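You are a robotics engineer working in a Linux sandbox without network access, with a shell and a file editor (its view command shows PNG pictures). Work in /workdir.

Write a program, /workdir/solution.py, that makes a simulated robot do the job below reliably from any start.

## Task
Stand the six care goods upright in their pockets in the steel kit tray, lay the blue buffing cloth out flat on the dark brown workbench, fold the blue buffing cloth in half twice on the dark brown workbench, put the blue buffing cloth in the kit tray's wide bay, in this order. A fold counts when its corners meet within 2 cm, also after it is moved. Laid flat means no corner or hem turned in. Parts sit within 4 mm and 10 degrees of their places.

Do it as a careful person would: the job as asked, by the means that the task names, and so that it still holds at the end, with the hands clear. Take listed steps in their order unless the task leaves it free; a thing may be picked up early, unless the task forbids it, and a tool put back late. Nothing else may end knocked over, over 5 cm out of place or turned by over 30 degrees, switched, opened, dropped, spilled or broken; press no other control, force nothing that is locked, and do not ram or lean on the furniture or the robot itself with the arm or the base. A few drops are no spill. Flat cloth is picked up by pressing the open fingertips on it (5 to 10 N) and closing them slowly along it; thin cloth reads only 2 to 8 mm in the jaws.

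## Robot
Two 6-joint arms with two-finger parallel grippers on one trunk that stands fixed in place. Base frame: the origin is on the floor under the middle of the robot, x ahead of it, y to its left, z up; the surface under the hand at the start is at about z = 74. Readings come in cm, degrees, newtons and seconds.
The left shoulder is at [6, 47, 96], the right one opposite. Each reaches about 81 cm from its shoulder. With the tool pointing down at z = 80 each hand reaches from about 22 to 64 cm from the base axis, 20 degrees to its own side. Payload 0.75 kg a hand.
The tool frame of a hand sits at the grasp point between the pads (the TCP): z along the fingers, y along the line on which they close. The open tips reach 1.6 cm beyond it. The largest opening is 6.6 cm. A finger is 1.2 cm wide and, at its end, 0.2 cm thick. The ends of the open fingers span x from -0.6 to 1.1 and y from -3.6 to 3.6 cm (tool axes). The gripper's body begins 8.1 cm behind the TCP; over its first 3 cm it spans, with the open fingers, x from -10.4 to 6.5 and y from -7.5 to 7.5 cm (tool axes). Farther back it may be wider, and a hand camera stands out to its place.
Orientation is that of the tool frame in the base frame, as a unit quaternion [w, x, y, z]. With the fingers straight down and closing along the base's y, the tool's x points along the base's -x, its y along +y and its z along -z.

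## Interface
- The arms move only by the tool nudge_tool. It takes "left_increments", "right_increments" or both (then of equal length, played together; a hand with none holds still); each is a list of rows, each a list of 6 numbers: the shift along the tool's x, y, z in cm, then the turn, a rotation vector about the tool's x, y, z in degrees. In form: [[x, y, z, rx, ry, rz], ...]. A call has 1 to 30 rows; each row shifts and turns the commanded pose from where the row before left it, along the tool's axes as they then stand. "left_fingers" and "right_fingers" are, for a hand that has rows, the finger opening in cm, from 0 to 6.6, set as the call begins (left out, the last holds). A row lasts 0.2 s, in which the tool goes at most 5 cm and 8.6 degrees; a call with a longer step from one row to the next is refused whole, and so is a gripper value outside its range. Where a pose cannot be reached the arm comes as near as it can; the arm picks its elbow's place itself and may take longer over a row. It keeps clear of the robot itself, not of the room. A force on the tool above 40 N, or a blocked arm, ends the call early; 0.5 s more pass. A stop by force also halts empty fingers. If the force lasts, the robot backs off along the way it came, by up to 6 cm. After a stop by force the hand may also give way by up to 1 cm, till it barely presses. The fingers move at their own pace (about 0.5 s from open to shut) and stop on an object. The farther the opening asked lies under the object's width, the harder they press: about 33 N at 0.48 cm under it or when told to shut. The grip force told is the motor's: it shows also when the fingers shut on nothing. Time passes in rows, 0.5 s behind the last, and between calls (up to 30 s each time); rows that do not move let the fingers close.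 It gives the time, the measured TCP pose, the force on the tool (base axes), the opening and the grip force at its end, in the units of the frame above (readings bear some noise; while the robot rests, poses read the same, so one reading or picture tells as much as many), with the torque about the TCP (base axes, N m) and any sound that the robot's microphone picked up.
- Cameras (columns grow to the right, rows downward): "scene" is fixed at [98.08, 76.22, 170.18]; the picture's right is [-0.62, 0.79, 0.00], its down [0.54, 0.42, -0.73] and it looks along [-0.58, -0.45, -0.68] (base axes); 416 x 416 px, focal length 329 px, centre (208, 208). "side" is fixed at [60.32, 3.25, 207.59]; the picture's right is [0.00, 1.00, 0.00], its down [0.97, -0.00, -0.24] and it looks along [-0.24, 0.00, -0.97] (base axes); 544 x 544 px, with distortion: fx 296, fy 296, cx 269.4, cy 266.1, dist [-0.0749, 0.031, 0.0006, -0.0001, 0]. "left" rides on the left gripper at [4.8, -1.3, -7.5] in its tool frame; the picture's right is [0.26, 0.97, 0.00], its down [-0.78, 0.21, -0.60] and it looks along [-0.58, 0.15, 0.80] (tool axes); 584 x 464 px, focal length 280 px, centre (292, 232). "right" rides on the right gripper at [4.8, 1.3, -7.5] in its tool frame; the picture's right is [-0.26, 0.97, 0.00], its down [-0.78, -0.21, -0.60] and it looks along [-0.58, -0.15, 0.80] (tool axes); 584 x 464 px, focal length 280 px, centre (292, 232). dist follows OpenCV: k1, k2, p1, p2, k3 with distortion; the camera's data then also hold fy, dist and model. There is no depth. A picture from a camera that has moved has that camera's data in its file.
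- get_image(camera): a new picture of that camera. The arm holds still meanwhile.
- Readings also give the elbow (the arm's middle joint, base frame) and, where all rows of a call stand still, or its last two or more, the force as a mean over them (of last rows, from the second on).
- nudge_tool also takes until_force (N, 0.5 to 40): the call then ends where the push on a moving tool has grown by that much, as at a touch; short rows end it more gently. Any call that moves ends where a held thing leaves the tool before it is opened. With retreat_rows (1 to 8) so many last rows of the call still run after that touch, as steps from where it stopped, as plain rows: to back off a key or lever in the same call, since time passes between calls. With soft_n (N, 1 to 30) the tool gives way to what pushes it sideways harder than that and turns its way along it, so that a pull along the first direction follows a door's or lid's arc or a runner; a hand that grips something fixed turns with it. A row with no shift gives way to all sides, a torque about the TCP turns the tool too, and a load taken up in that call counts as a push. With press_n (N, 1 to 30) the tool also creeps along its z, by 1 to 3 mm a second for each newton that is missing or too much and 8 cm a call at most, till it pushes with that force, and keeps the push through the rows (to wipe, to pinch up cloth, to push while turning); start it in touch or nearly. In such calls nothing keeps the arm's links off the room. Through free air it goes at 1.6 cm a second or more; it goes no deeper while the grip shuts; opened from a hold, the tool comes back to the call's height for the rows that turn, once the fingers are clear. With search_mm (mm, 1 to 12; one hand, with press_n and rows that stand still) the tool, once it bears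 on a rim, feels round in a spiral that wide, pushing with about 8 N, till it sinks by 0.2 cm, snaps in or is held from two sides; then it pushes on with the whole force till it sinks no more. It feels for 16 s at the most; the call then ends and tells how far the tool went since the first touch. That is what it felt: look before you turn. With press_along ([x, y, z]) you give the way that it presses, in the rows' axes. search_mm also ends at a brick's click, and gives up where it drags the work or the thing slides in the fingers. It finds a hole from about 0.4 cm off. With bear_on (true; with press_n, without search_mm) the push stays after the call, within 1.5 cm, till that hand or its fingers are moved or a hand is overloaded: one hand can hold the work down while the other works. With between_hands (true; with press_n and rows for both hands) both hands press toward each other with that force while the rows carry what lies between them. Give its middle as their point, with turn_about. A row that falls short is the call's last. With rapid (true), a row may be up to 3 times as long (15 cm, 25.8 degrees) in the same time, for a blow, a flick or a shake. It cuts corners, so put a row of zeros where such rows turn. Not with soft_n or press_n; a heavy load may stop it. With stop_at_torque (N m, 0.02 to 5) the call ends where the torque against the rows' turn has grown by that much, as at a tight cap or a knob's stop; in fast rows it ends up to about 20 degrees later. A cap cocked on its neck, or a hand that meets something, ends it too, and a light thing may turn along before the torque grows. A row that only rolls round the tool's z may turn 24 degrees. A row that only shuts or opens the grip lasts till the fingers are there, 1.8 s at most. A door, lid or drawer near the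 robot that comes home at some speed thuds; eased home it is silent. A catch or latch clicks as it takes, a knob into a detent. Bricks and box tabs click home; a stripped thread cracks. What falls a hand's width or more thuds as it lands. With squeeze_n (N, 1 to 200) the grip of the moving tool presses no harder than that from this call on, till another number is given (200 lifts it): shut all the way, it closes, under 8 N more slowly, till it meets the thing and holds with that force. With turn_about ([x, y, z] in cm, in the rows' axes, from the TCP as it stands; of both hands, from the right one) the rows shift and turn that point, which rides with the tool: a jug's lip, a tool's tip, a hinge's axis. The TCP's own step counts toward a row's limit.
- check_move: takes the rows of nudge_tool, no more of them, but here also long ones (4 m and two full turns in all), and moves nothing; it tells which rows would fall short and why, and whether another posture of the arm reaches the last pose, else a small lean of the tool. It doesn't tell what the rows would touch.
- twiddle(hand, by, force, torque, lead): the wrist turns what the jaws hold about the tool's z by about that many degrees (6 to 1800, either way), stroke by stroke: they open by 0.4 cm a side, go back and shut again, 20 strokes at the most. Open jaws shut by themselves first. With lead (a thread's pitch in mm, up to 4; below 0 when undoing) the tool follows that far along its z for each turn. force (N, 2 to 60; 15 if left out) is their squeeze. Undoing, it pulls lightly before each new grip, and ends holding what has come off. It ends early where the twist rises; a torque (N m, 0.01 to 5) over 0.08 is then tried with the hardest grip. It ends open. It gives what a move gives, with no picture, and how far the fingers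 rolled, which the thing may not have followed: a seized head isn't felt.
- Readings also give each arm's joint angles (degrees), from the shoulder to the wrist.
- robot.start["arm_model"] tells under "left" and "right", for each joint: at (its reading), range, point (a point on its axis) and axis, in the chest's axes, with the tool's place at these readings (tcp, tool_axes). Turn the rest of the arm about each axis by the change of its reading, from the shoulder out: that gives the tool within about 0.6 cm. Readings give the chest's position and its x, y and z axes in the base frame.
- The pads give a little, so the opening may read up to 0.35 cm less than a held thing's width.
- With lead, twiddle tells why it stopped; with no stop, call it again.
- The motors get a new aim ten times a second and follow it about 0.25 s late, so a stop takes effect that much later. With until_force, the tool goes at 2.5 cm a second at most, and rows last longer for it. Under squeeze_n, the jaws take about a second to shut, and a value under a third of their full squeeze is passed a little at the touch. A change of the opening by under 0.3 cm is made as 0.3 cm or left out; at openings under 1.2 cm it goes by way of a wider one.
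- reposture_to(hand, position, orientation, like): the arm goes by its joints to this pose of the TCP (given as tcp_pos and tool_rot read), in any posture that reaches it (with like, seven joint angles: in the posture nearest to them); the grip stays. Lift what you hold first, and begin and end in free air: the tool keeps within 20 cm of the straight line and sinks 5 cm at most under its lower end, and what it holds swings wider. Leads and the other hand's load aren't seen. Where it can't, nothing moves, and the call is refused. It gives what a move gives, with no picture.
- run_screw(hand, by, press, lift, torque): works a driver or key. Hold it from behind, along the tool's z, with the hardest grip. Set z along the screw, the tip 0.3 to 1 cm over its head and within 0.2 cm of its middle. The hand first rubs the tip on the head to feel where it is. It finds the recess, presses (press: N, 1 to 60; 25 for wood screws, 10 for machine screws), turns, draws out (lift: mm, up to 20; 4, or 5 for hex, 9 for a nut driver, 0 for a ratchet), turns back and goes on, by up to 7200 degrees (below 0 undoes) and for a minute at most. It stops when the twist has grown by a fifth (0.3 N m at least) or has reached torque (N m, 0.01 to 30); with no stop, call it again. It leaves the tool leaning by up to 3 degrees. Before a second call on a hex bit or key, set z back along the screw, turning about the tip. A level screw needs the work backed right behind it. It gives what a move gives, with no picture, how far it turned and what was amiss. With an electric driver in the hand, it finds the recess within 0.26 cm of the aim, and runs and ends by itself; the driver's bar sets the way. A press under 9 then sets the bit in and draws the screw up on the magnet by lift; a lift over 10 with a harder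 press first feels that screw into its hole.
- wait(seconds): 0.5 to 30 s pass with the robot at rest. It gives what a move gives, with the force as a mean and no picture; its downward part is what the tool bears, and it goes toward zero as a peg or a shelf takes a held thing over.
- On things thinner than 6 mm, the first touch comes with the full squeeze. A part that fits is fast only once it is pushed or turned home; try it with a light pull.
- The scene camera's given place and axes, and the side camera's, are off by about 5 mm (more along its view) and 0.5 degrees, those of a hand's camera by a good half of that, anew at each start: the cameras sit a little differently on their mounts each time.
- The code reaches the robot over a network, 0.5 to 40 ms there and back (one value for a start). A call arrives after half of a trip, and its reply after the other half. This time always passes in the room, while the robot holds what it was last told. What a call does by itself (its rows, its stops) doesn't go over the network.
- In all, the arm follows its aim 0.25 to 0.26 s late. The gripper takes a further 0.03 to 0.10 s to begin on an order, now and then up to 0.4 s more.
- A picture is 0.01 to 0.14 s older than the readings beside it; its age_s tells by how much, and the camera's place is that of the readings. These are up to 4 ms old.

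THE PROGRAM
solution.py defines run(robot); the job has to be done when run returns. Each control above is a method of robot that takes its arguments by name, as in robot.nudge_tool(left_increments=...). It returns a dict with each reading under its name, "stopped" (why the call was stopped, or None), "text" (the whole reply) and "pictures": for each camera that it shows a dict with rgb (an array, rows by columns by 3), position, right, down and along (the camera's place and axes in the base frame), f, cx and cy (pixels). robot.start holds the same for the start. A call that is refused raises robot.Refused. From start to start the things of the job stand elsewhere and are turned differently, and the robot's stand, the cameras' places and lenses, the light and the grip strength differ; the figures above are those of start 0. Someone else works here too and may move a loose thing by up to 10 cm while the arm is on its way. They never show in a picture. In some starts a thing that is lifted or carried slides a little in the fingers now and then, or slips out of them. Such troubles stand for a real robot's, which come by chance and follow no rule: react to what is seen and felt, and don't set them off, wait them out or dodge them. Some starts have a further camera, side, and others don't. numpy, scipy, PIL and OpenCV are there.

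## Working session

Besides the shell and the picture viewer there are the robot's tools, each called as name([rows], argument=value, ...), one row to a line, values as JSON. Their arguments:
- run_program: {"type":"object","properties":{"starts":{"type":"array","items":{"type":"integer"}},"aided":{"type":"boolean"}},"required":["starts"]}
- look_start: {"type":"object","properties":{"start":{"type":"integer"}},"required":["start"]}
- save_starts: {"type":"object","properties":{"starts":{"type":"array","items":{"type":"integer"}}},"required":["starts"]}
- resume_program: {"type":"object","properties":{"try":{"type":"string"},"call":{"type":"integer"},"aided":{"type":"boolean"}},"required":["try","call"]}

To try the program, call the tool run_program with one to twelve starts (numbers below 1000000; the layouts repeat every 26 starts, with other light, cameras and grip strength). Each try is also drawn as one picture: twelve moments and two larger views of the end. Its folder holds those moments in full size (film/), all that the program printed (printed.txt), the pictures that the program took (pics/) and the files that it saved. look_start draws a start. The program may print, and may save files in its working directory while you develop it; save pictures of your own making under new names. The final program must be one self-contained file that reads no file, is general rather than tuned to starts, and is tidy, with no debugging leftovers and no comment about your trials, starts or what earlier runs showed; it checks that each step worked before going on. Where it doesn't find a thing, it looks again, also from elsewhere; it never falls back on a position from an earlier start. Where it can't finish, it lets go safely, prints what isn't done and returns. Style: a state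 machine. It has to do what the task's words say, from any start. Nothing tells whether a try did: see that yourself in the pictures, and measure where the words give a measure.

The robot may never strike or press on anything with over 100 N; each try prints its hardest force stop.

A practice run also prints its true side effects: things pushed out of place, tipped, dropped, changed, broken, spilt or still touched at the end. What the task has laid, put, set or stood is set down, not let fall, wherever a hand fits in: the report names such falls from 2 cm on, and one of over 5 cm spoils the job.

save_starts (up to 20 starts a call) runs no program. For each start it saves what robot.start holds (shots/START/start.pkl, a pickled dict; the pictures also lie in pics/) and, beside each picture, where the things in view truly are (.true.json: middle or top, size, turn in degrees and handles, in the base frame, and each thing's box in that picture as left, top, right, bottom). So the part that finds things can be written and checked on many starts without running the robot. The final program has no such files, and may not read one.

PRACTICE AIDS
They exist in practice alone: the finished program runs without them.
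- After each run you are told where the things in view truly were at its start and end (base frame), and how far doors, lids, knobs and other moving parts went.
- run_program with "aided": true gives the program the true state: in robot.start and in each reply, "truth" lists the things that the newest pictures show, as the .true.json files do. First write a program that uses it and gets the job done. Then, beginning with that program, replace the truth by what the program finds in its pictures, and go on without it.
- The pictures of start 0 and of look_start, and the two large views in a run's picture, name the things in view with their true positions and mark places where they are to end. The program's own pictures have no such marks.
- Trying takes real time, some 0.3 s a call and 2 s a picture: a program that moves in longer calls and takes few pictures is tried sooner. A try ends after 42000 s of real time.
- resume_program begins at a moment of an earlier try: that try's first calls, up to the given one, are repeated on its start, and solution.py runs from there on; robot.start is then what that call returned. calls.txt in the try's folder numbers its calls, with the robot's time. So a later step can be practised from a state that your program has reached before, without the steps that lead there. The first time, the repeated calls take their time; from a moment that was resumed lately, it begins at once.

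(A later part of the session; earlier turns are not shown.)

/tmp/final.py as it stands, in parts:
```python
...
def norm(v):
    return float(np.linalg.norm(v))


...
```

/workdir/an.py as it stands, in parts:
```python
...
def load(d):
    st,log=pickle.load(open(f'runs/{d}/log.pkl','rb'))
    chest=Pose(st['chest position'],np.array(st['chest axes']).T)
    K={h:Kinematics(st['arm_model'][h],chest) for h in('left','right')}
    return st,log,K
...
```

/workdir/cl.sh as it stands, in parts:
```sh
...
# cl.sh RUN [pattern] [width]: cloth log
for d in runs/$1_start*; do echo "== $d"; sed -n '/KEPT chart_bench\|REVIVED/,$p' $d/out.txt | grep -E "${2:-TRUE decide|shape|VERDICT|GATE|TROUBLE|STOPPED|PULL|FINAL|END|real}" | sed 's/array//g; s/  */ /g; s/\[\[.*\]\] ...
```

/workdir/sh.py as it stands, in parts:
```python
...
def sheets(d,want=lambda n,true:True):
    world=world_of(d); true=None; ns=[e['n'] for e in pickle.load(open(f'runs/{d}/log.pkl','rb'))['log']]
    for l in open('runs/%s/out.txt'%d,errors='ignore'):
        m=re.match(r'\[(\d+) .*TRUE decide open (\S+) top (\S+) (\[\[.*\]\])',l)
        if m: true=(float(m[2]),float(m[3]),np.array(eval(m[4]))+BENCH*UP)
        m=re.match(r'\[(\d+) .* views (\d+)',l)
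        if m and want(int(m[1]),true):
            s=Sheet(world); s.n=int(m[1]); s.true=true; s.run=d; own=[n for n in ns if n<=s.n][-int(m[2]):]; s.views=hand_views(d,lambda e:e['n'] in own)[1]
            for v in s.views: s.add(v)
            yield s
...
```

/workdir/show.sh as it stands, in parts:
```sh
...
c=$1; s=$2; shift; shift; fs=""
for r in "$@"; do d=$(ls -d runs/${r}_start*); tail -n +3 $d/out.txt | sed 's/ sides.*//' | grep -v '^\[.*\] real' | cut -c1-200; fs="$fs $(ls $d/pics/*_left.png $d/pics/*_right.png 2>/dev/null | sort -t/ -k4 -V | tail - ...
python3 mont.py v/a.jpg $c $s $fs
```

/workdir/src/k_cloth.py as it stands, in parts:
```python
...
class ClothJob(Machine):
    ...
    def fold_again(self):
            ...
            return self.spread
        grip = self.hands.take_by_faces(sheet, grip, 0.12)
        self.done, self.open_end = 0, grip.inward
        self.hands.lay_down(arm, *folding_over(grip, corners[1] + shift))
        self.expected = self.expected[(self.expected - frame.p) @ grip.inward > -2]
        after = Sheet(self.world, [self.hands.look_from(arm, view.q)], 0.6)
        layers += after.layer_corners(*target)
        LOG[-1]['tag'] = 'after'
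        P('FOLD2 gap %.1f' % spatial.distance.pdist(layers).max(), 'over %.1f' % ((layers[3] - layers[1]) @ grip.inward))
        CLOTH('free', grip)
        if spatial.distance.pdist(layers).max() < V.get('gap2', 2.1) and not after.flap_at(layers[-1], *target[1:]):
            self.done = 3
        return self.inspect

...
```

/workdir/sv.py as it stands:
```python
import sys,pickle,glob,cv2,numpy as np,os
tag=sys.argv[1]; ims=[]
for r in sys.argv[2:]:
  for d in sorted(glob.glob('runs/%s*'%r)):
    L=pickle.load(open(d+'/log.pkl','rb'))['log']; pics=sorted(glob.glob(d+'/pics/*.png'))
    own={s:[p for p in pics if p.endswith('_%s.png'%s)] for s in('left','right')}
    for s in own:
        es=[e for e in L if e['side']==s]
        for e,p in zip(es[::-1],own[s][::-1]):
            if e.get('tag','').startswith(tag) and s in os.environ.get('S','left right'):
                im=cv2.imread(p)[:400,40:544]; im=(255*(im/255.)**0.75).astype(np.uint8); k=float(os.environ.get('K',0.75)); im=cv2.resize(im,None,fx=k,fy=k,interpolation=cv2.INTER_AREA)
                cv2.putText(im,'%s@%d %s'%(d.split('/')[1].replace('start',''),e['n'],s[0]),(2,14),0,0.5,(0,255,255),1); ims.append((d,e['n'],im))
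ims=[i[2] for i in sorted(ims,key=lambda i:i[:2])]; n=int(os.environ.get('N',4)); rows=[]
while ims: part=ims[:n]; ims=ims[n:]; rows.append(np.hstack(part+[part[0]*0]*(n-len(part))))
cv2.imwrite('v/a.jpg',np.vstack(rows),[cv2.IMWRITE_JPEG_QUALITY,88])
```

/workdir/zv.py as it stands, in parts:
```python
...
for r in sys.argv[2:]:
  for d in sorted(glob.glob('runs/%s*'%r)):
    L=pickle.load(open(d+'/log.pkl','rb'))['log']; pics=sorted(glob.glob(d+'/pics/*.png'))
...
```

```bash
cd /workdir; cat > tl.py <<'EOF'
# tl.py RUN: compact timeline
import sys,glob,re
for d in sorted(glob.glob('runs/%s*'%sys.argv[1])):
    out=[]
    for l in open(d+'/out.txt',errors='ignore'):
        m=re.match(r'\[(\d+) (\d+)s\] +(.*)',l)
        if not m: continue
        n,t=m[1],m[3]
        if t.startswith('TRUE decide open'): w=t.split(); out.append('(%s)'%w[3][1:] if w[3]<'1' else '(1)')
        elif t.startswith('plan '): out.append('%s@%s'%(t.split()[-1],n))
        elif t.startswith('PULL'): out.append('pull@'+n)
        elif t.startswith('KEPT chart_bench'): out.append('CLOTH@'+n)
        elif t.startswith('PLAN'): out.append(t.split()[1]+t.split()[2][0].upper())
        elif t.startswith('corner'): out.append(t.split()[-1][:3])
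        elif t.startswith('TRUE groomed'): out.append('[flat %s]'%t.split()[3])
        elif t.startswith('FOLD1'): out.append('\n   F1@'+n+' way'+t.split()[-3])
        elif t.startswith('FOLD2 gap'): out.append('gap'+t.split()[2])
        elif t.startswith('flap') and float(t.split()[1])>0.15: out.append('flap'+t.split()[1])
        elif t.startswith('FOLD2'): out.append('F2@'+n)
        elif t.startswith('TRUE shut'): out.append('shut'+t.split()[2])
        elif t.startswith(('TRUE free','TRUE FINAL')): out.append('[true %s]'%t.split()[-1])
        elif t.startswith('STOW'): out.append('STOW@'+n)
        elif t.startswith('DRAG'): out.append('DRAG@'+n)
        elif t.startswith('BAY'): out.append(re.sub(' +',' ',t))
        elif t.startswith(('TROUBLE','STOPPED','REFUSED')): out.append('{%s:%s}'%(n,t[8:70]))
        elif t.startswith(('END','real','TIME')): out.append(t[:50])
        if t.startswith('TRUE decide open') and 0.45<float(t.split()[3])<0.6 and 'F1' in ''.join(out[-2:]): out.append('g'+'/'.join(t.split('gaps')[1].strip(' [').split()[:2]))
    print('==',d[5:],' '.join(out))
EOF
python3 tl.py 182
```

```text
== 182_start102 jarL barL barL barL bottleL bottleL bottleL brushR brushL blockR blockL {300:seat left hand out of reach, approached as far as the arm can} blockL CLOTH@340 (.2) pull@358 (.21) {382:cramped [ 33.8 -30.2  74. ]} pull@382 (.54) hem@405 {413:nudge_tool stopped in row 3 (right hand): the held thing left } (.88) again@450 {458:spread the left hand does not reach the cloth} (.89) again@470 (.98) 1.1 0.6 0.2 1.0 [flat 0.98] 
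   F1@515 way1 (.5) g1./1.8 F2@546 shut0.23 gap1.9 [true 2.0] (.25) STOW@574 shut0.39 [true 2.4] BAY beyond [ 0.15 -0.87] gap 1.9 (.26) pull@612 {619:nudge_tool stopped in row 3 (left hand): the held thing left t} (.32) ends@641 (.43) hem@683 (.56) pull@723 (.46) ends@744 (.57) hem@782 {804:nudge_tool stopped in row 4 (left hand): the held thing left t} {806:spread stopped in row 4 (left hand): the held thing left the t} (.56) hem@819 (.95) 1.8 again@861 (.98) 1.4 again@898 (.95) 1.7 again@940 (.99) 1.0 0.4 0.2 0.3 [flat 0.99] 
   F1@989 way1 (.5) g1.6/1.7 hem@1018 (.62) hem@1056 (.98) 1.2 -0. 0.7 0.4 [flat 0.98] 
   F1@1106 way1 (.5) g1.3/3.5 hem@1134 (.97) 1.5 again@1172 (.91) again@1206 (.99) 1.1 0.3 0.6 0.3 [flat 0.99] 
   F1@1255 way1 (.5) g1.2/2.7 TIME END 0 [] {'spread': 19, 'pull': 4, 'trouble': 2, ' real 4185.54810500145
== 182_start89 barL bottleL brushR brushL jarL jarL jarL barR barL blockL blockL CLOTH@329 (.21) pull@350 (.35) ends@370 (.35) pull@406 {416:pull the right hand does not get hold of the cloth} (.35) pull@422 (.45) ends@446 (.57) hem@486 (.48) ends@521 (.56) hem@562 (.57) ends@598 (.59) hem@643 (.61) {678:cramped [40.27 -9.29 74.  ]} ends@678 (.61) hem@719 (.59) ends@754 (.62) hem@793 (.96) 0.4 1.0 0.7 0.0 [flat 0.96] 
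   F1@838 way-1 (.5) g1.4/2. F2@866 flap0.16 shut0.24 gap1.8 [true 3.9] flap0.43 (.27) pull@895 (.45) hem@919 (.5) hem@961 (.55) ends@1000 (.53) hem@1041 (.6) ends@1078 (.58) hem@1115 (.89) again@1153 (.93) TIME END 0 [] {'spread': 21, 'pull': 4, 'trouble': 1, ' real 4074.163163661957
== 182_start92 blockL barL barL bottleL brushL brushL jarR jarL CLOTH@301 (.2) pull@320 (.44) ends@342 (.61) over@378 (.75) hem@413 (.97) 0.6 1.0 0.2 0.8 [flat 0.97] 
   F1@458 way-1 {460:fold_once the left hand does not reach the cloth} (.97) 0.5 0.9 0.1 0.7 [flat 0.97] 
   F1@482 way-1 {484:fold_once the left hand does not reach the cloth} (.97) 0.4 0.8 0.2 0.7 [flat 0.97] 
   F1@506 way-1 {508:fold_once the left hand does not reach the cloth} (.97) 0.6 0.8 0.2 0.8 [flat 0.97] 
   F1@530 way-1 {532:fold_once the left hand does not reach the cloth} (.97) 0.4 0.8 0.2 0.7 [flat 0.97] 
   F1@554 way-1 {556:fold_once the left hand does not reach the cloth} (.97) 0.4 0.9 0.2 0.7 [flat 0.97] 
   F1@576 way-1 {578:fold_once the left hand does not reach the cloth} (.97) 0.4 0.8 0.2 0.6 [flat 0.97] 
   F1@600 way-1 {602:fold_once the left hand does not reach the cloth} (.97) 0.6 0.8 0.1 0.7 [flat 0.97] 
   F1@624 way-1 {626:fold_once the left hand does not reach the cloth} (.97) 0.4 0.9 0.1 0.7 [flat 0.97] 
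   F1@648 way-1 {650:fold_once the left hand does not reach the cloth} (.97) 0.6 0.9 0.2 0.7 [flat 0.97] 
   F1@672 way-1 {674:fold_once the left hand does not reach the cloth} (.97) 0.4 0.8 0.1 0.8 [flat 0.97] 
   F1@692 way-1 (.51) g1.1/3. hem@720 (.54) ends@760 (.54) hem@803 (.52) pull@842 (.37) ends@866 (.61) hem@902 (.91) again@940 (.82) hem@973 (.88) again@1012 (.91) again@1051 (.92) again@1089 (.92) over@1139 (.79) hem@1177 (.97) 0.7 1.1 1.3 0.2 [flat 0.97] 
   F1@1225 way-1 (.5) g1.4/1.4 F2@1252 shut0.24 gap1.8 [true 2.3] (.26) STOW@1282 shut0.40 [true 2.0] BAY beyond [-0.62 -1.06] gap 0.8 (.26) TIME END 0 [] {'spread': 17, 'pull': 2, 'first fold': 1 real 4296.155828714371
== 182_start96 brushL barL bottleL barL barL blockL blockL jarL jarL {261:approach the jar is not where it was seen} jarL barL barL {321:nudge_tool stopped in row 1 (left hand): the held thing left t} {322:carry stopped in row 1 (left hand): the held thing left the to} CLOTH@355 (.18) pull@379 (.37) ends@402 (.54) hem@439 (.76) hem@487 (.99) 0.1 0.4 -0. 1.9 again@535 (.99) 0.3 0.1 0.3 0.5 [flat 0.99] 
   F1@581 way-1 (.51) g1.2/2.6 F2@611 shut0.26 gap2.0 [true 3.4] flap0.68 (.26) pull@641 (.53) ends@664 (.56) hem@700 (.77) hem@742 (.86) again@786 (.88) again@821 (.82) hem@857 (.82) hem@894 (.93) 2.4 again@935 (.9) again@978 {993:nudge_tool stopped in row 3 (right hand): the held thing left } (.94) again@1022 (.96) 0.6 0.3 1.3 2.2 over@1072 (.8) hem@1108 (.99) 1.5 again@1155 (.96) 0.3 0.0 1.9 again@1203 (.97) 1.4 again@1248 (.99) 1.6 over@1287 (.82) TIME END 0 ['stand the bar in its pocket'] {'spread': 2 real 4140.027010440826
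```

```bash
cd /workdir; cat ss.py; N=8 K=0.75 python3 ss.py 182_start89
```

```text
import sys,glob,cv2,numpy as np,os
rows=[]; n=int(os.environ.get('N',9)); k=float(os.environ.get('K',0.7))
for r in sys.argv[1:]:
  for d in sorted(glob.glob('runs/%s*'%r)):
    ims=[]
    for f in sorted(glob.glob(d+'/sheet_*.jpg')):
        im=cv2.resize(cv2.imread(f),None,fx=k,fy=k,interpolation=cv2.INTER_AREA); cv2.putText(im,d.split('/')[1].replace('start','')+'@'+str(int(f[-8:-4])),(2,12),0,0.4,(0,255,255),1); ims.append(im)
    ims=ims[int(os.environ.get('A',0)):]
    while ims: part=ims[:n]; ims=ims[n:]; rows.append(np.hstack(part+[part[0]*0]*(n-len(part))))
cv2.imwrite('v/a.jpg',np.vstack(rows),[cv2.IMWRITE_JPEG_QUALITY,88])
```

View /workdir/v/a.jpg

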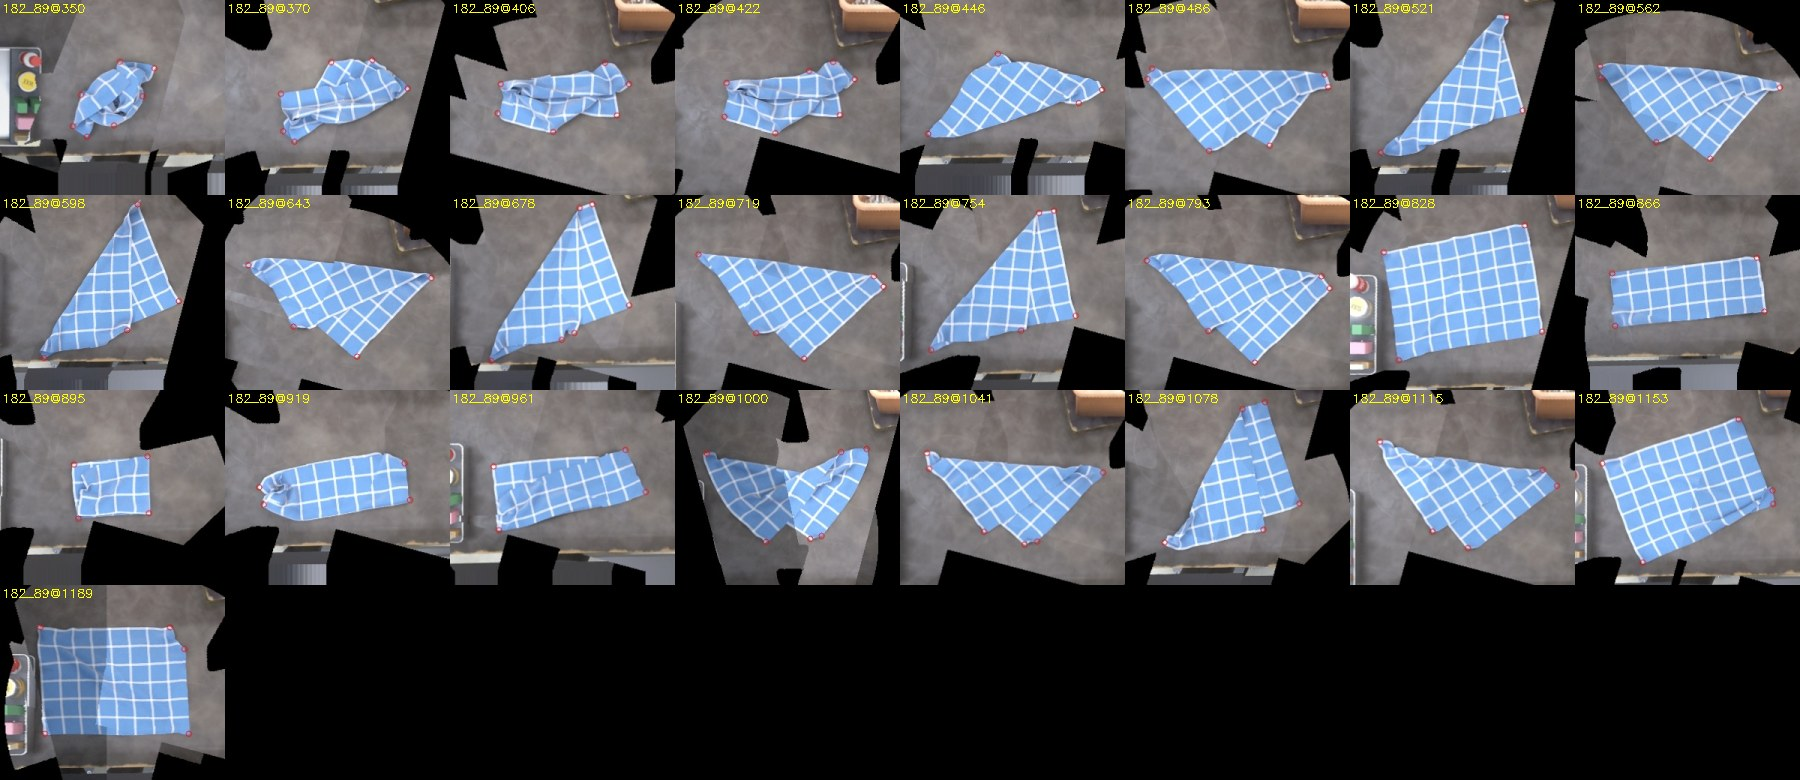

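```bash
cd /workdir && cat > dg.py <<'EOF'
import sys,glob,re,numpy as np
from numpy import array
rows=[]
for r in sys.argv[1:]:
  for d in sorted(glob.glob('runs/%s_*'%r)):
    true=None; cur=None; last=None
    for l in open(d+'/out.txt',errors='ignore'):
        m=re.match(r'\[(\d+) .*TRUE decide open (\S+) top (\S+) (\[\[.*\]\])',l)
        if m:
            true=(float(m[2]),np.array(eval(m[4])))
            if cur and 0.5<cur['t'][0]<0.66 and cur['last']=='ends' and cur['hold'] in('hem','over') and len(cur['op'])>=2:
                c=cur['t'][1][:,:2]; dg=max((0,1),key=lambda i:np.linalg.norm(c[i]-c[i+2]))
                ids=[int(np.argmin(np.linalg.norm(c-p[0],axis=1))) for p in cur['p']]
                k=[i for i in(0,1) if ids[i]%2==dg]
                if len(k)==1:
                    k=k[0]; a,b=cur['e'][k],cur['e'][1-k]; h=(b-a)/np.linalg.norm(b-a); n=array([-h[1],h[0]]); n*=np.sign(n@(c.mean(0)-a)); p,yaw,lean=cur['p'][k]
                    cl=array([-np.sin(np.radians(yaw)),np.cos(np.radians(yaw))]); cl*=np.sign(cl@h+1e-9)
                    rows.append((true[0],'%s@%s %s apex %s%d-%d diag %.0f along %.1f in %.1f ang %3.0f op %s span %s way %s'%(d[5:].replace('start',''),cur['n'],cur['hold'],'LR'[k],ids[k],ids[1-k],np.linalg.norm(c[dg]-c[dg+2]),(p-a)@h,(p-a)@n,np.degrees(np.arctan2(cl@n,cl@h)),cur['op'][('left','right')[k]],cur.get('span'),cur['way'])))
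            cur=None
        m=re.match(r'\[(\d+) \d+s\]  plan \[(.*?)\] \[(.*?)\] (\[\(.*\)\]) lay .* (\S+) hang .* (\w+)$',l)
        if m: cur=dict(n=m[1],e=[array(m[i].split(),float) for i in(2,3)],p=eval(m[4]),way=m[5],hold=m[6],t=true,last=last,op={}); last=m[6]
        if 'PULL' in l: last='pull'
        m=re.search(r'pinched (\w+) (\S+)',l)
        if m and cur: cur['op'][m[1]]=m[2]
        m=re.search(r'span (\S+)',l)
        if m and cur: cur['span']=m[1]
        if 'TROUBLE' in l and 'cramped' not in l: cur=None
for r in sorted(rows): print(*r)
EOF
python3 dg.py 170 175 179 180 181 182
```

```text
0.46 180_30@592 hem apex R0-3 diag 46 along 3.6 in 1.7 ang  22 op 0.26 span 31.6 way -1
0.48 182_89@486 hem apex L2-1 diag 49 along 3.7 in -1.5 ang -23 op 0.26 span 28.7 way -1
0.52 182_92@803 hem apex R3-0 diag 40 along 1.5 in 1.8 ang  -0 op 0.21 span 32.1 way 1
0.57 182_89@562 hem apex L2-1 diag 47 along 4.3 in -0.0 ang   0 op 0.29 span 27.7 way -1
0.59 181_70@206 hem apex L2-1 diag 42 along 3.5 in 0.9 ang  -0 op 0.26 span 32.2 way 1
0.59 182_89@719 hem apex L2-1 diag 50 along 5.0 in 0.7 ang  -0 op 0.34 span 29.0 way -1
0.6 182_89@1041 hem apex L0-3 diag 47 along 3.9 in -0.1 ang   0 op 0.38 span 26.5 way -1
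0.61 182_89@643 hem apex L2-1 diag 49 along 4.0 in 0.7 ang   0 op 0.43 span 28.9 way -1
0.73 181_60@452 hem apex L0-3 diag 46 along 3.6 in 0.8 ang  22 op 0.29 span 30.5 way -1
0.75 180_32@708 hem apex R2-1 diag 42 along 3.6 in 1.2 ang   0 op 0.35 span 27.8 way -1
0.75 182_92@378 over apex R3-0 diag 47 along 3.4 in 0.1 ang  22 op 0.34 span 31.3 way -1
0.76 179_49@511 hem apex R3-2 diag 40 along 3.8 in 0.9 ang  -0 op 0.28 span 19.7 way -1
0.76 182_96@439 hem apex R3-0 diag 43 along 3.6 in 1.9 ang  23 op 0.26 span 31.5 way -1
0.77 179_46@451 hem apex L1-2 diag 38 along 3.4 in 2.6 ang   0 op 0.3 span 27.3 way -1
0.77 182_96@700 hem apex R1-2 diag 42 along 3.9 in -0.1 ang  -0 op 0.33 span 29.1 way -1
0.79 181_60@537 hem apex L0-3 diag 45 along 3.2 in 1.9 ang   0 op 0.35 span 25.5 way -1
0.86 180_28@1009 hem apex L1-2 diag 39 along 2.1 in 1.9 ang   0 op 0.29 span 27.7 way -1
0.88 180_30@675 hem apex L2-1 diag 49 along 3.9 in -0.1 ang -23 op 0.26 span 29.7 way -1
0.89 182_89@1115 hem apex R2-1 diag 48 along 3.4 in -1.5 ang -23 op 0.24 span 31.6 way -1
0.91 182_92@902 hem apex L1-2 diag 40 along 3.7 in 0.6 ang  -0 op 0.26 span 28.9 way -1
0.96 179_46@527 hem apex R2-1 diag 44 along 4.5 in 1.1 ang   0 op 0.25 span 30.7 way -1
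0.96 182_89@793 hem apex L2-1 diag 49 along 3.9 in 1.3 ang   0 op 0.24 span 29.6 way -1
0.97 179_46@120 hem apex L3-0 diag 45 along 3.7 in 1.3 ang   0 op 0.25 span 29.5 way -1
0.97 181_64@181 hem apex R0-3 diag 48 along 3.8 in 0.5 ang  -0 op 0.26 span 31.1 way -1
```

```bash
cd /workdir && for s in 102 89 92 96; do echo == $s; grep -a -A26 "FOLD1" runs/182_start$s/out.txt | grep -a -E "line |TRUE decide open 0.5|shape|crease" | sed 's/  */ /g; s/gaps.*//' | cut -c1-150 | awk '/line/{l=l" "$6; next} /TRUE/{print; print "   lines" substr(l,length(l)-11); l=""; p=1; next} p{print}' | grep -v "shape .\(28\|29\|30\|31\)"; grep -a -E "layers|FOLD2 gap|TRUE free|TRUE shut|TRUE FINAL" runs/182_start$s/out.txt | sed 's/  */ /g' | cut -c1-150; done; N=6 K=0.6 python3 sv.py after 182_; cp v/a.jpg v/b.jpg
```

```text
== 102
[546 810s] TRUE decide open 0.5 top 76.5 [[32.9, -9.9, 0.1], [32.4, -10.8, 0.1], [31.8, -49.2, 0.3], [32.2, -47.5, 0.1]] 
   lines -0.26 -0.08
[546 810s] shape [15.08 40.04] [0.65 1.14 0.38]
[546 810s] crease 55443221100000000000000000000000
[546 810s] crease 77653210000000000000000000000000
[1018 1618s] TRUE decide open 0.5 top 76.8 [[32.1, -49.3, 1.3], [32.7, -48.1, 0.5], [30.9, -10.3, 0.1], [32.6, -10.2, 0.4]] 
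   lines 0.32 0.58
[1018 1618s] shape [15.04 39.97] [0.78 0.88 0.93]
[1018 1618s] crease 65432100011100000000000000123567
[1018 1618s] crease 65432211000000000000000001123444
[1018 1618s] shape [15.04 39.97] [7.59 1.11 0.76]
[1134 1824s] TRUE decide open 0.5 top 76.7 [[32.7, -49.0, 0.8], [33.7, -45.7, 1.0], [30.7, -9.6, 0.6], [31.9, -9.8, 0.9]] 
   lines 0.27 0.46
[1134 1824s] shape [15.27 39.93] [0.64 1.01 0.46]
[1134 1824s] crease 65432110000000000000000000000000
[1134 1824s] crease 54321100000000000000001234566665
[1134 1824s] shape [15.27 39.93] [7.67 1.18 0.76]
[1284 2100s] TRUE decide open 0.5 top 76.7 [[34.8, -49.9, 1.5], [32.7, -48.9, 0.1], [30.4, -11.0, 0.9], [31.6, -10.9, 0.8]] 
   lines 0.22 0.56
[1284 2100s] shape [15.17 40.46] [0.43 1.25 0.38]
[1284 2100s] crease 54221000000000000000000000000000
[1284 2100s] crease 65432221110000000000000000112234
[1284 2100s] shape [15.17 40.46] [7.63 1.36 0.38]
[548 812s] layers [0.2 0.2] [ 0.73 -0.37]
[563 832s] TRUE shut 0.23 in [39.3 38.4 -0.4 0.2] side [6.1 6.6 7.2 6.2] z [0.1 0.1 0.5 0.5] top 76.8 max 39.7
[568 846s] layers [-1.1 0.2] [-0.13 1.36]
[568 846s] FOLD2 gap 1.9 over 0.9
[569 846s] TRUE free in [39.4 38.8 40.6 38.8] side [6.1 7.1 6.5 6. ] z [0.1 0.1 0.7 0.8] top 76.8 max 2.0
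[590 879s] TRUE shut 0.39 in [1. 1.6 0.2 1.2] side [4.7 5.4 5. 4.7] z [0.6 0.2 2.3 2.1] top 76.9 max 2.6
[603 900s] TRUE FINAL x [6.7 7.9 7. 7. ] y [-8.6 -7.4 -9.7 -8.6] z [0.1 0.1 0.5 0.8] top 76.8 max 2.4
[603 900s] layers [0.2 0.2] [1.55 1.59]
== 89
[866 1329s] TRUE decide open 0.5 top 75.7 [[43.8, -43.4, 0.9], [42.8, -44.0, 0.1], [40.5, -4.6, 0.2], [39.4, -5.2, 1.7]] 
   lines -0.18 -0.34
[866 1329s] shape [15.13 41.03] [0.72 0.52 0.55]
[866 1329s] crease 43211111111111110000000000000000
[866 1329s] crease 32211000000000000000000000000000
[868 1332s] layers [0.3 0.3] [-0.04 1.43]
[885 1356s] TRUE shut 0.24 in [-0.2 0. 38.9 38.5] side [6.1 3.8 7.1 6. ] z [0.8 0.2 0.2 1.7] top 76.5 max 39.1
[890 1366s] layers [-1.3 0.3] [0.45 0.49]
[890 1366s] FOLD2 gap 1.8 over -0.5
[891 1366s] TRUE free in [40.8 39. 40.6 40.7] side [7.1 3.9 7.4 6.3] z [0.6 0.9 0.2 0.7] top 76.5 max 3.9
== 92
[720 1281s] TRUE decide open 0.51 top 75.9 [[41.0, -9.0, 0.3], [38.0, -9.1, 0.4], [46.1, -47.2, 0.4], [45.9, -48.2, 0.1]] 
   lines37 0.40 0.08
[720 1281s] shape [15.17 39.74] [0.41 0.87 0.38]
[720 1281s] crease 77754211000000000000000000000000
[720 1281s] crease 55432211000000000111111122345555
[720 1281s] shape [15.17 39.74] [7.72 0.67 0.27]
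[1252 2242s] TRUE decide open 0.5 top 75.6 [[40.9, -9.2, 0.8], [40.6, -10.3, 1.6], [46.4, -48.2, 0.9], [45.3, -48.0, 0.1]] 
   lines 0.10 -0.04
[1252 2242s] shape [14.77 39.88] [0.5 0.57 0.38]
[1252 2242s] crease 77653211110000000000000000000000
[1252 2242s] crease 77765422111000000000000000000000
[1254 2248s] layers [0.3 0.4] [ 0.61 -0.16]
[1271 2273s] TRUE shut 0.24 in [38.9 37.8 -0.2 -0.1] side [7.3 7. 8.7 7.4] z [0.8 1.5 1.3 0.1] top 76.4 max 39.2
[1276 2285s] layers [-0.4 0.5] [0.05 1.53]
[1276 2285s] FOLD2 gap 1.8 over 0.6
[1277 2285s] TRUE free in [39.7 38.6 39.4 38.3] side [7.3 6.9 7.8 6.8] z [0.4 1.3 1.9 2.1] top 76.6 max 2.3
[1304 2322s] TRUE shut 0.40 in [0.5 0.9 0.6 2.9] side [5.1 5.7 6. 4.8] z [2.2 2.7 3.1 3.5] top 77.5 max 2.7
[1317 2346s] TRUE FINAL x [-7. -7.4 -7.3 -6.6] y [-10.1 -10.2 -10.5 -8.8] z [0.3 0.8 1. 1.8] top 76.4 max 2.0
[1317 2346s] layers [0.2 0.2] [0.51 0.94]
== 96
[611 905s] TRUE decide open 0.51 top 75.4 [[40.4, -2.8, 0.1], [41.3, -3.5, 0.4], [45.1, -42.2, 0.7], [43.0, -40.8, 0.1]] 
   lines 0.02 0.19
[611 905s] shape [15.05 40.58] [0.54 0.76 0.38]
[611 905s] crease 88753100000000000000000000000000
[611 905s] crease 87642110000000000000000000000000
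[613 908s] layers [0.2 0.3] [0.64 0.05]
[631 932s] TRUE shut 0.26 in [39.2 38.5 -0.5 1.3] side [6.7 7.5 7.7 4.7] z [0.1 0.4 1.7 0.1] top 76.7 max 39.8
[636 942s] layers [-1.3 0.3] [-0.98 0.49]
[636 942s] FOLD2 gap 2.0 over 1.6
[637 942s] TRUE free in [39.7 39.2 40.7 39.1] side [6.7 7.4 7.5 5.3] z [0.1 0.5 0.1 1.9] top 76.4 max 3.4
```

View /workdir/v/b.jpg

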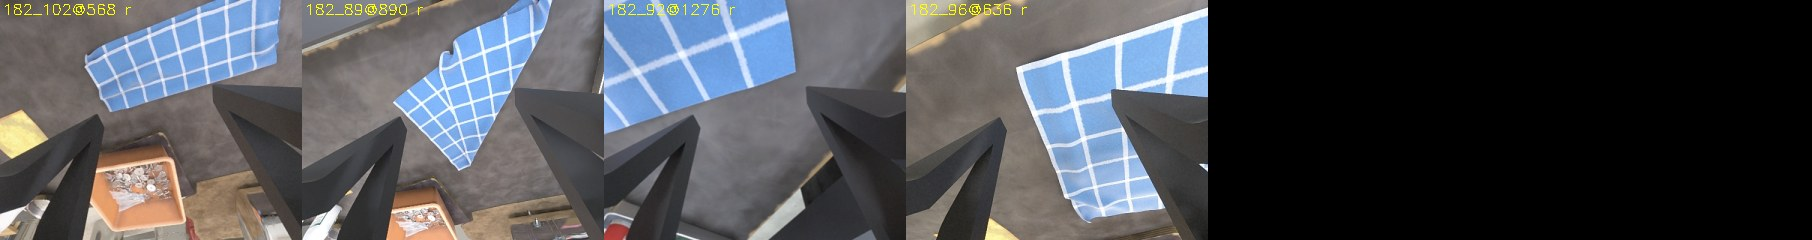

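```bash
cd /workdir && for s in 102 89 92 96; do ls runs/182_start$s/pics/*.png | wc -l; ls runs/182_start$s/pics/*_left.png runs/182_start$s/pics/*_right.png | wc -l; python3 -c "
import pickle; print(len(pickle.load(open('runs/182_start$s/log.pkl','rb'))['log']))"; done; ls runs/182_start92/pics | head -8;  ls runs/182_start92/pics | tail -4; ls runs/182_start92 | grep -v "ck_\|sheet_"; sed -n 1,12p runs/182_start92/calls.txt | cut -c1-150
```

```text
290
279
277
238
233
231
356
337
335
290
285
283
000_left.json
000_left.png
000_right.json
000_right.png
000_scene.json
000_scene.png
000_side.json
000_side.png
996_right.json
996_right.png
998_right.json
998_right.png
calls.txt
film
film.png
log.pkl
out.txt
pics
printed.txt
solution.py
1 0.8 s reposture_to
2 1.6 s reposture_to
3 5.9 s nudge_tool
4 9.5 s nudge_tool
5 9.5 s get_image
6 9.8 s get_image
7 10.2 s get_image
8 14.2 s nudge_tool
9 14.2 s get_image
10 21.2 s nudge_tool
11 22.0 s nudge_tool
12 22.0 s get_image
```

```bash
cd /workdir && sed -i "s|pics=sorted(glob.glob(d+'/pics/\*.png'))|pics=sorted(glob.glob(d+'/pics/*.png'),key=lambda f:int(os.path.basename(f).split('_')[0]))|" sv.py && N=4 K=0.9 python3 sv.py after 182_; cp v/a.jpg v/b.jpg;  N=4 K=0.9 python3 sv.py bay 182_
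```

```text
(no output)
```

View /workdir/v/b.jpg

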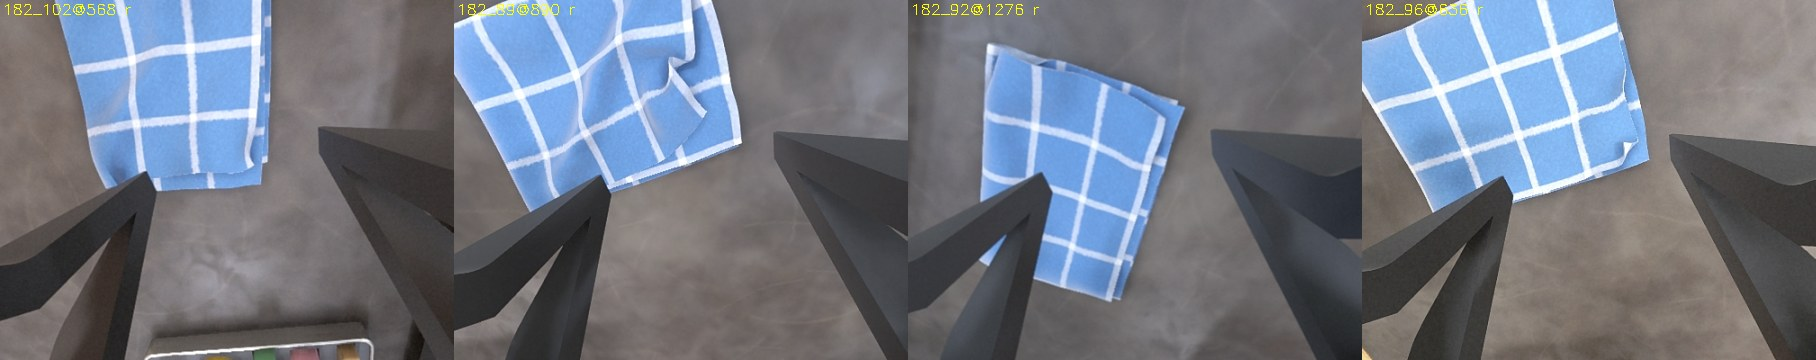

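View /workdir/v/a.jpg

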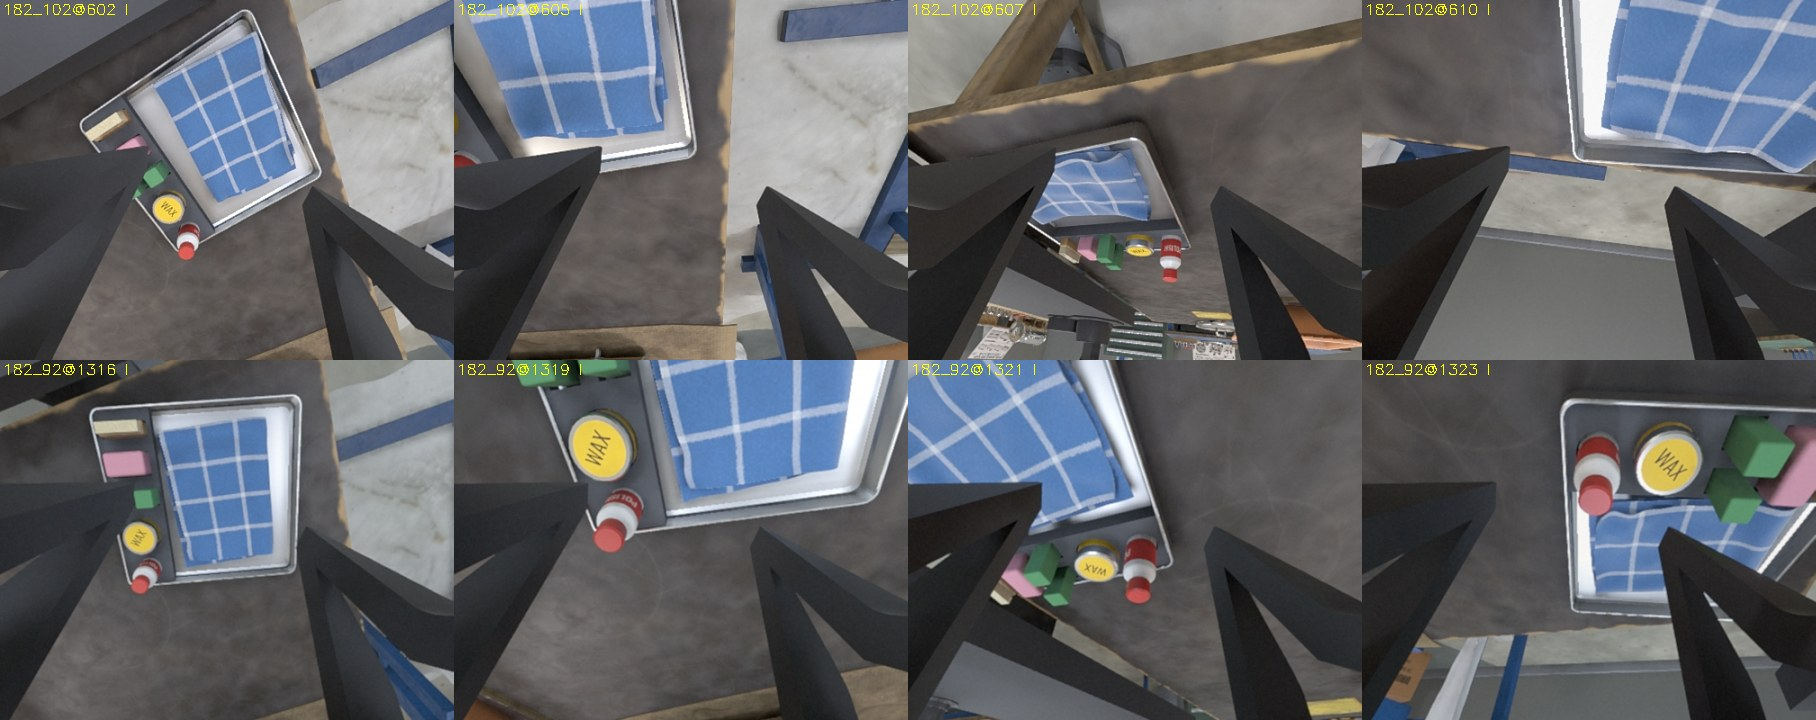

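```bash
cd /workdir && A=7 N=8 K=0.75 python3 ss.py 182_start96; cp v/a.jpg v/b.jpg; A=15 N=8 K=0.75 python3 ss.py 182_start92; python3 -c "
import cv2,numpy as np
cv2.imwrite('v/a.jpg',np.vstack([cv2.imread('v/b.jpg')[:390],cv2.imread('v/a.jpg')[:390]]))"
```

```text
(no output)
```

View /workdir/v/a.jpg

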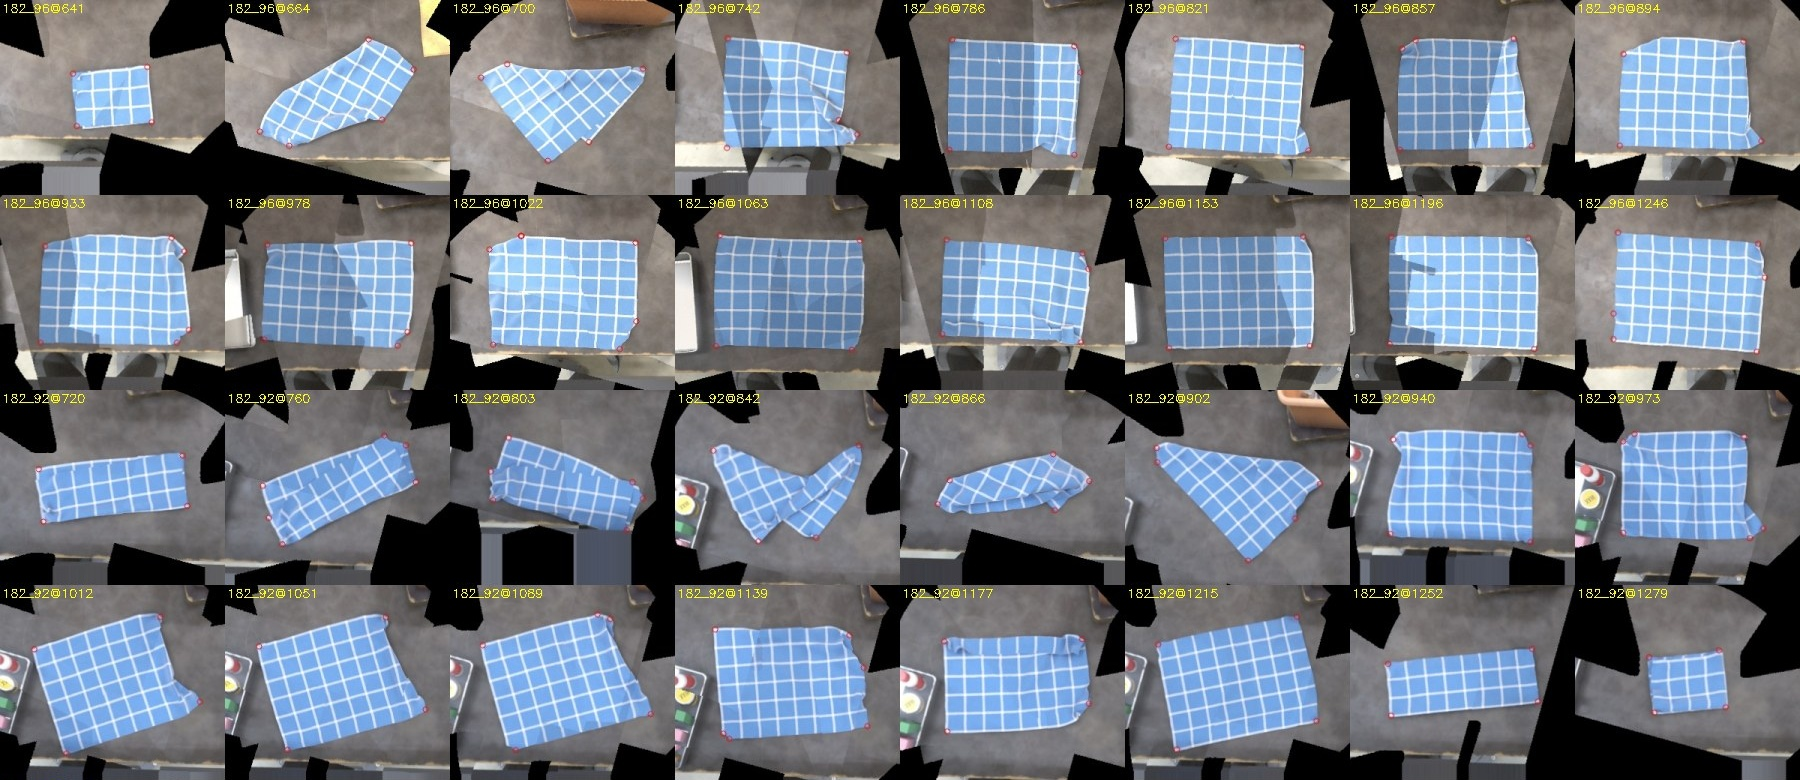

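```bash
cd /workdir && python3 tl.py 181 | sed 's/@[0-9]*//g; s/{[^}]*}/!/g' | cut -c1-700; cat f1.py | head -20; for r in 182; do for s in 102 89 92 96; do grep -a "TRUE groomed" runs/${r}_start$s/out.txt | sed 's/gaps.*//' | cut -c1-150 | (if [ $s = 92 ]; then tail -2; else cat; fi); done; done
```

```text
== 181_start55 CLOTH (.21) pull (.36) ends (.33) pull (.43) ends (.81) hem (.99) 
   F1 wayheld (.5) g0.9/1.2 hem (.77) hem (.99) 
   F1 wayheld (.51) g0.6/0.9 hem (.83) hem (.98) 
   F1 wayheld (.5) g0.7/1.3 hem (.74) hem (.95) 
   F1 wayheld (.5) g0.4/1.2 hem (.81) hem (.98) 
   F1 wayheld (.5) g0.3/0.5 TIME END 0 ['stand the brush in its pocket', 'stand the real 2863.3628029823303
== 181_start60 CLOTH (.2) pull (.56) hem (.57) ends (.69) hem (.71) hem ! ! (.22) pull (.32) ends ! (.42) pull (.44) ends (.48) hem (.37) ends ! (.37) ends (.57) hem (.73) ! ends (.54) hem (.79) hem (.92) again (.97) again (.95) again (.98) 
   F1 wayheld (.5) g1.2/1.3 TIME END 0 ['stand the brush in its pocket', 'stand the real 3077.274660348892
== 181_start64 CLOTH (.19) pull ! (.19) pull (.49) hem (.77) pull (.38) ends (.59) hem (.97) 
   F1 wayheld (.51) g1.1/3.1 ! ends (.77) hem (.99) 
   F1 wayheld (.5) g1./2.8 hem (.82) hem (.98) 
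   F1 wayheld (.5) g2.3/2.3 hem (.51) pull (.48) hem (.89) again (.87) again (.91) 
   F1 wayheld (.5) g2./4.4 ! ends (.87) TIME END 0 ['stand the brush in its pocket', 'stand the real 2761.6266503334045
== 181_start70 CLOTH (.18) pull ! ! (.25) pull (.38) ends (.5) pull (.45) ends (.58) hem (.59) ends (.77) hem (.76) hem (.96) again (.98) 
   F1 wayheld (.5) g1.7/6.7 hem (.98) again (.94) hem (.84) hem (.84) hem (.89) again (.92) again (.86) hem ! (.77) pull (.39) TIME END 0 ['stand the brush in its pocket', 'stand the real 2776.656527519226
import sys,glob,pickle,numpy as np
np.set_printoptions(precision=1,suppress=True,floatmode='fixed',sign=' ')
rows=[]
for d in sorted(sum([glob.glob('runs/%s_start*'%r) for r in sys.argv[1:]],[])):
    try: REC=pickle.load(open(d+'/rec.pkl','rb'))
    except Exception: continue
    for R in REC:
        p,M=R['flat']; pre=R['pre'][0]; l=(pre-pre.mean(0))@M; way=R['way']; F=R['frame'][1]
        long01=np.linalg.norm(pre[0]-pre[1])>np.linalg.norm(pre[0]-pre[3]); par=-np.sign(l[0,0])
        for k,sg in enumerate((1,-1)):
            lead=np.argmax(l[:,0]*way+sg*l[:,1]); trail=np.argmax(-l[:,0]*way+sg*l[:,1])
            def gap(key):
                c=R[key][0]; g=(c[trail]-c[lead])@F; return np.array([-way*g[0],sg*g[1],c[trail,2]-74,c[lead,2]-74])
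            h=R['hang'][0]
            rows.append((R['aside'][k],'%s %4d %s a %5.2f st %d way %+d held %+d par %d lean %2.0f w %4.1f z0 %s op %.2f hang %5.1f hy %4.1f | landed %s free %s top %.1f %s'%(d[-2:],R['n'],'LR'[k],R['aside'][k],R['st'],way,R['held'],par==np.sign(R['line']),R['leans'][k],np.linalg.norm(pre[lead]-pre[trail]),np.array([pre[trail,2],pre[lead,2]])-74,R['open'][k],h[lead,2]-h[trail,2],gap('hang')[1],gap('landed')[:2],gap('free'),R['free'][1]-74,R.get('verdict','')[:4])))
for r in (sorted(rows) if 'S' in __import__('os').environ else rows): print(r[1])
[515 750s] TRUE groomed open 0.98 top 75.2 [[54.7, 12.2, 0.3], [27.7, 3.3, 0.1], [38.5, -33.7, 0.1], [65.3, -24.6, 0.1]] 
[989 1562s] TRUE groomed open 0.99 top 75.4 [[30.0, -35.3, 0.4], [57.4, -28.2, 1.4], [50.6, 9.3, 0.1], [21.8, 3.2, 0.1]] 
[1106 1767s] TRUE groomed open 0.98 top 75.5 [[28.7, -35.7, 0.5], [56.2, -28.7, 1.5], [49.9, 8.5, 1.1], [21.4, 3.1, 0.6]] 
[1255 2044s] TRUE groomed open 0.99 top 75.5 [[28.7, -35.3, 1.0], [56.0, -29.0, 1.5], [49.9, 8.4, 0.1], [21.2, 3.2, 0.4]] 
[838 1269s] TRUE groomed open 0.96 top 75.5 [[61.4, -23.9, 0.4], [33.1, -28.2, 0.3], [26.2, 9.4, 1.5], [54.6, 13.4, 1.2]] 
[692 1225s] TRUE groomed open 0.97 top 75.2 [[28.1, 6.5, 0.3], [56.9, 4.9, 0.2], [55.5, -33.9, 0.1], [27.3, -31.7, 1.2]] 
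[1225 2183s] TRUE groomed open 0.97 top 75.4 [[19.8, 0.2, 0.1], [47.3, 5.1, 1.4], [56.9, -31.5, 0.1], [29.0, -36.8, 1.3]] 
[581 849s] TRUE groomed open 0.99 top 75.5 [[26.5, 17.4, 0.1], [55.8, 15.2, 0.4], [53.6, -23.7, 0.2], [24.5, -21.8, 1.5]] 
```

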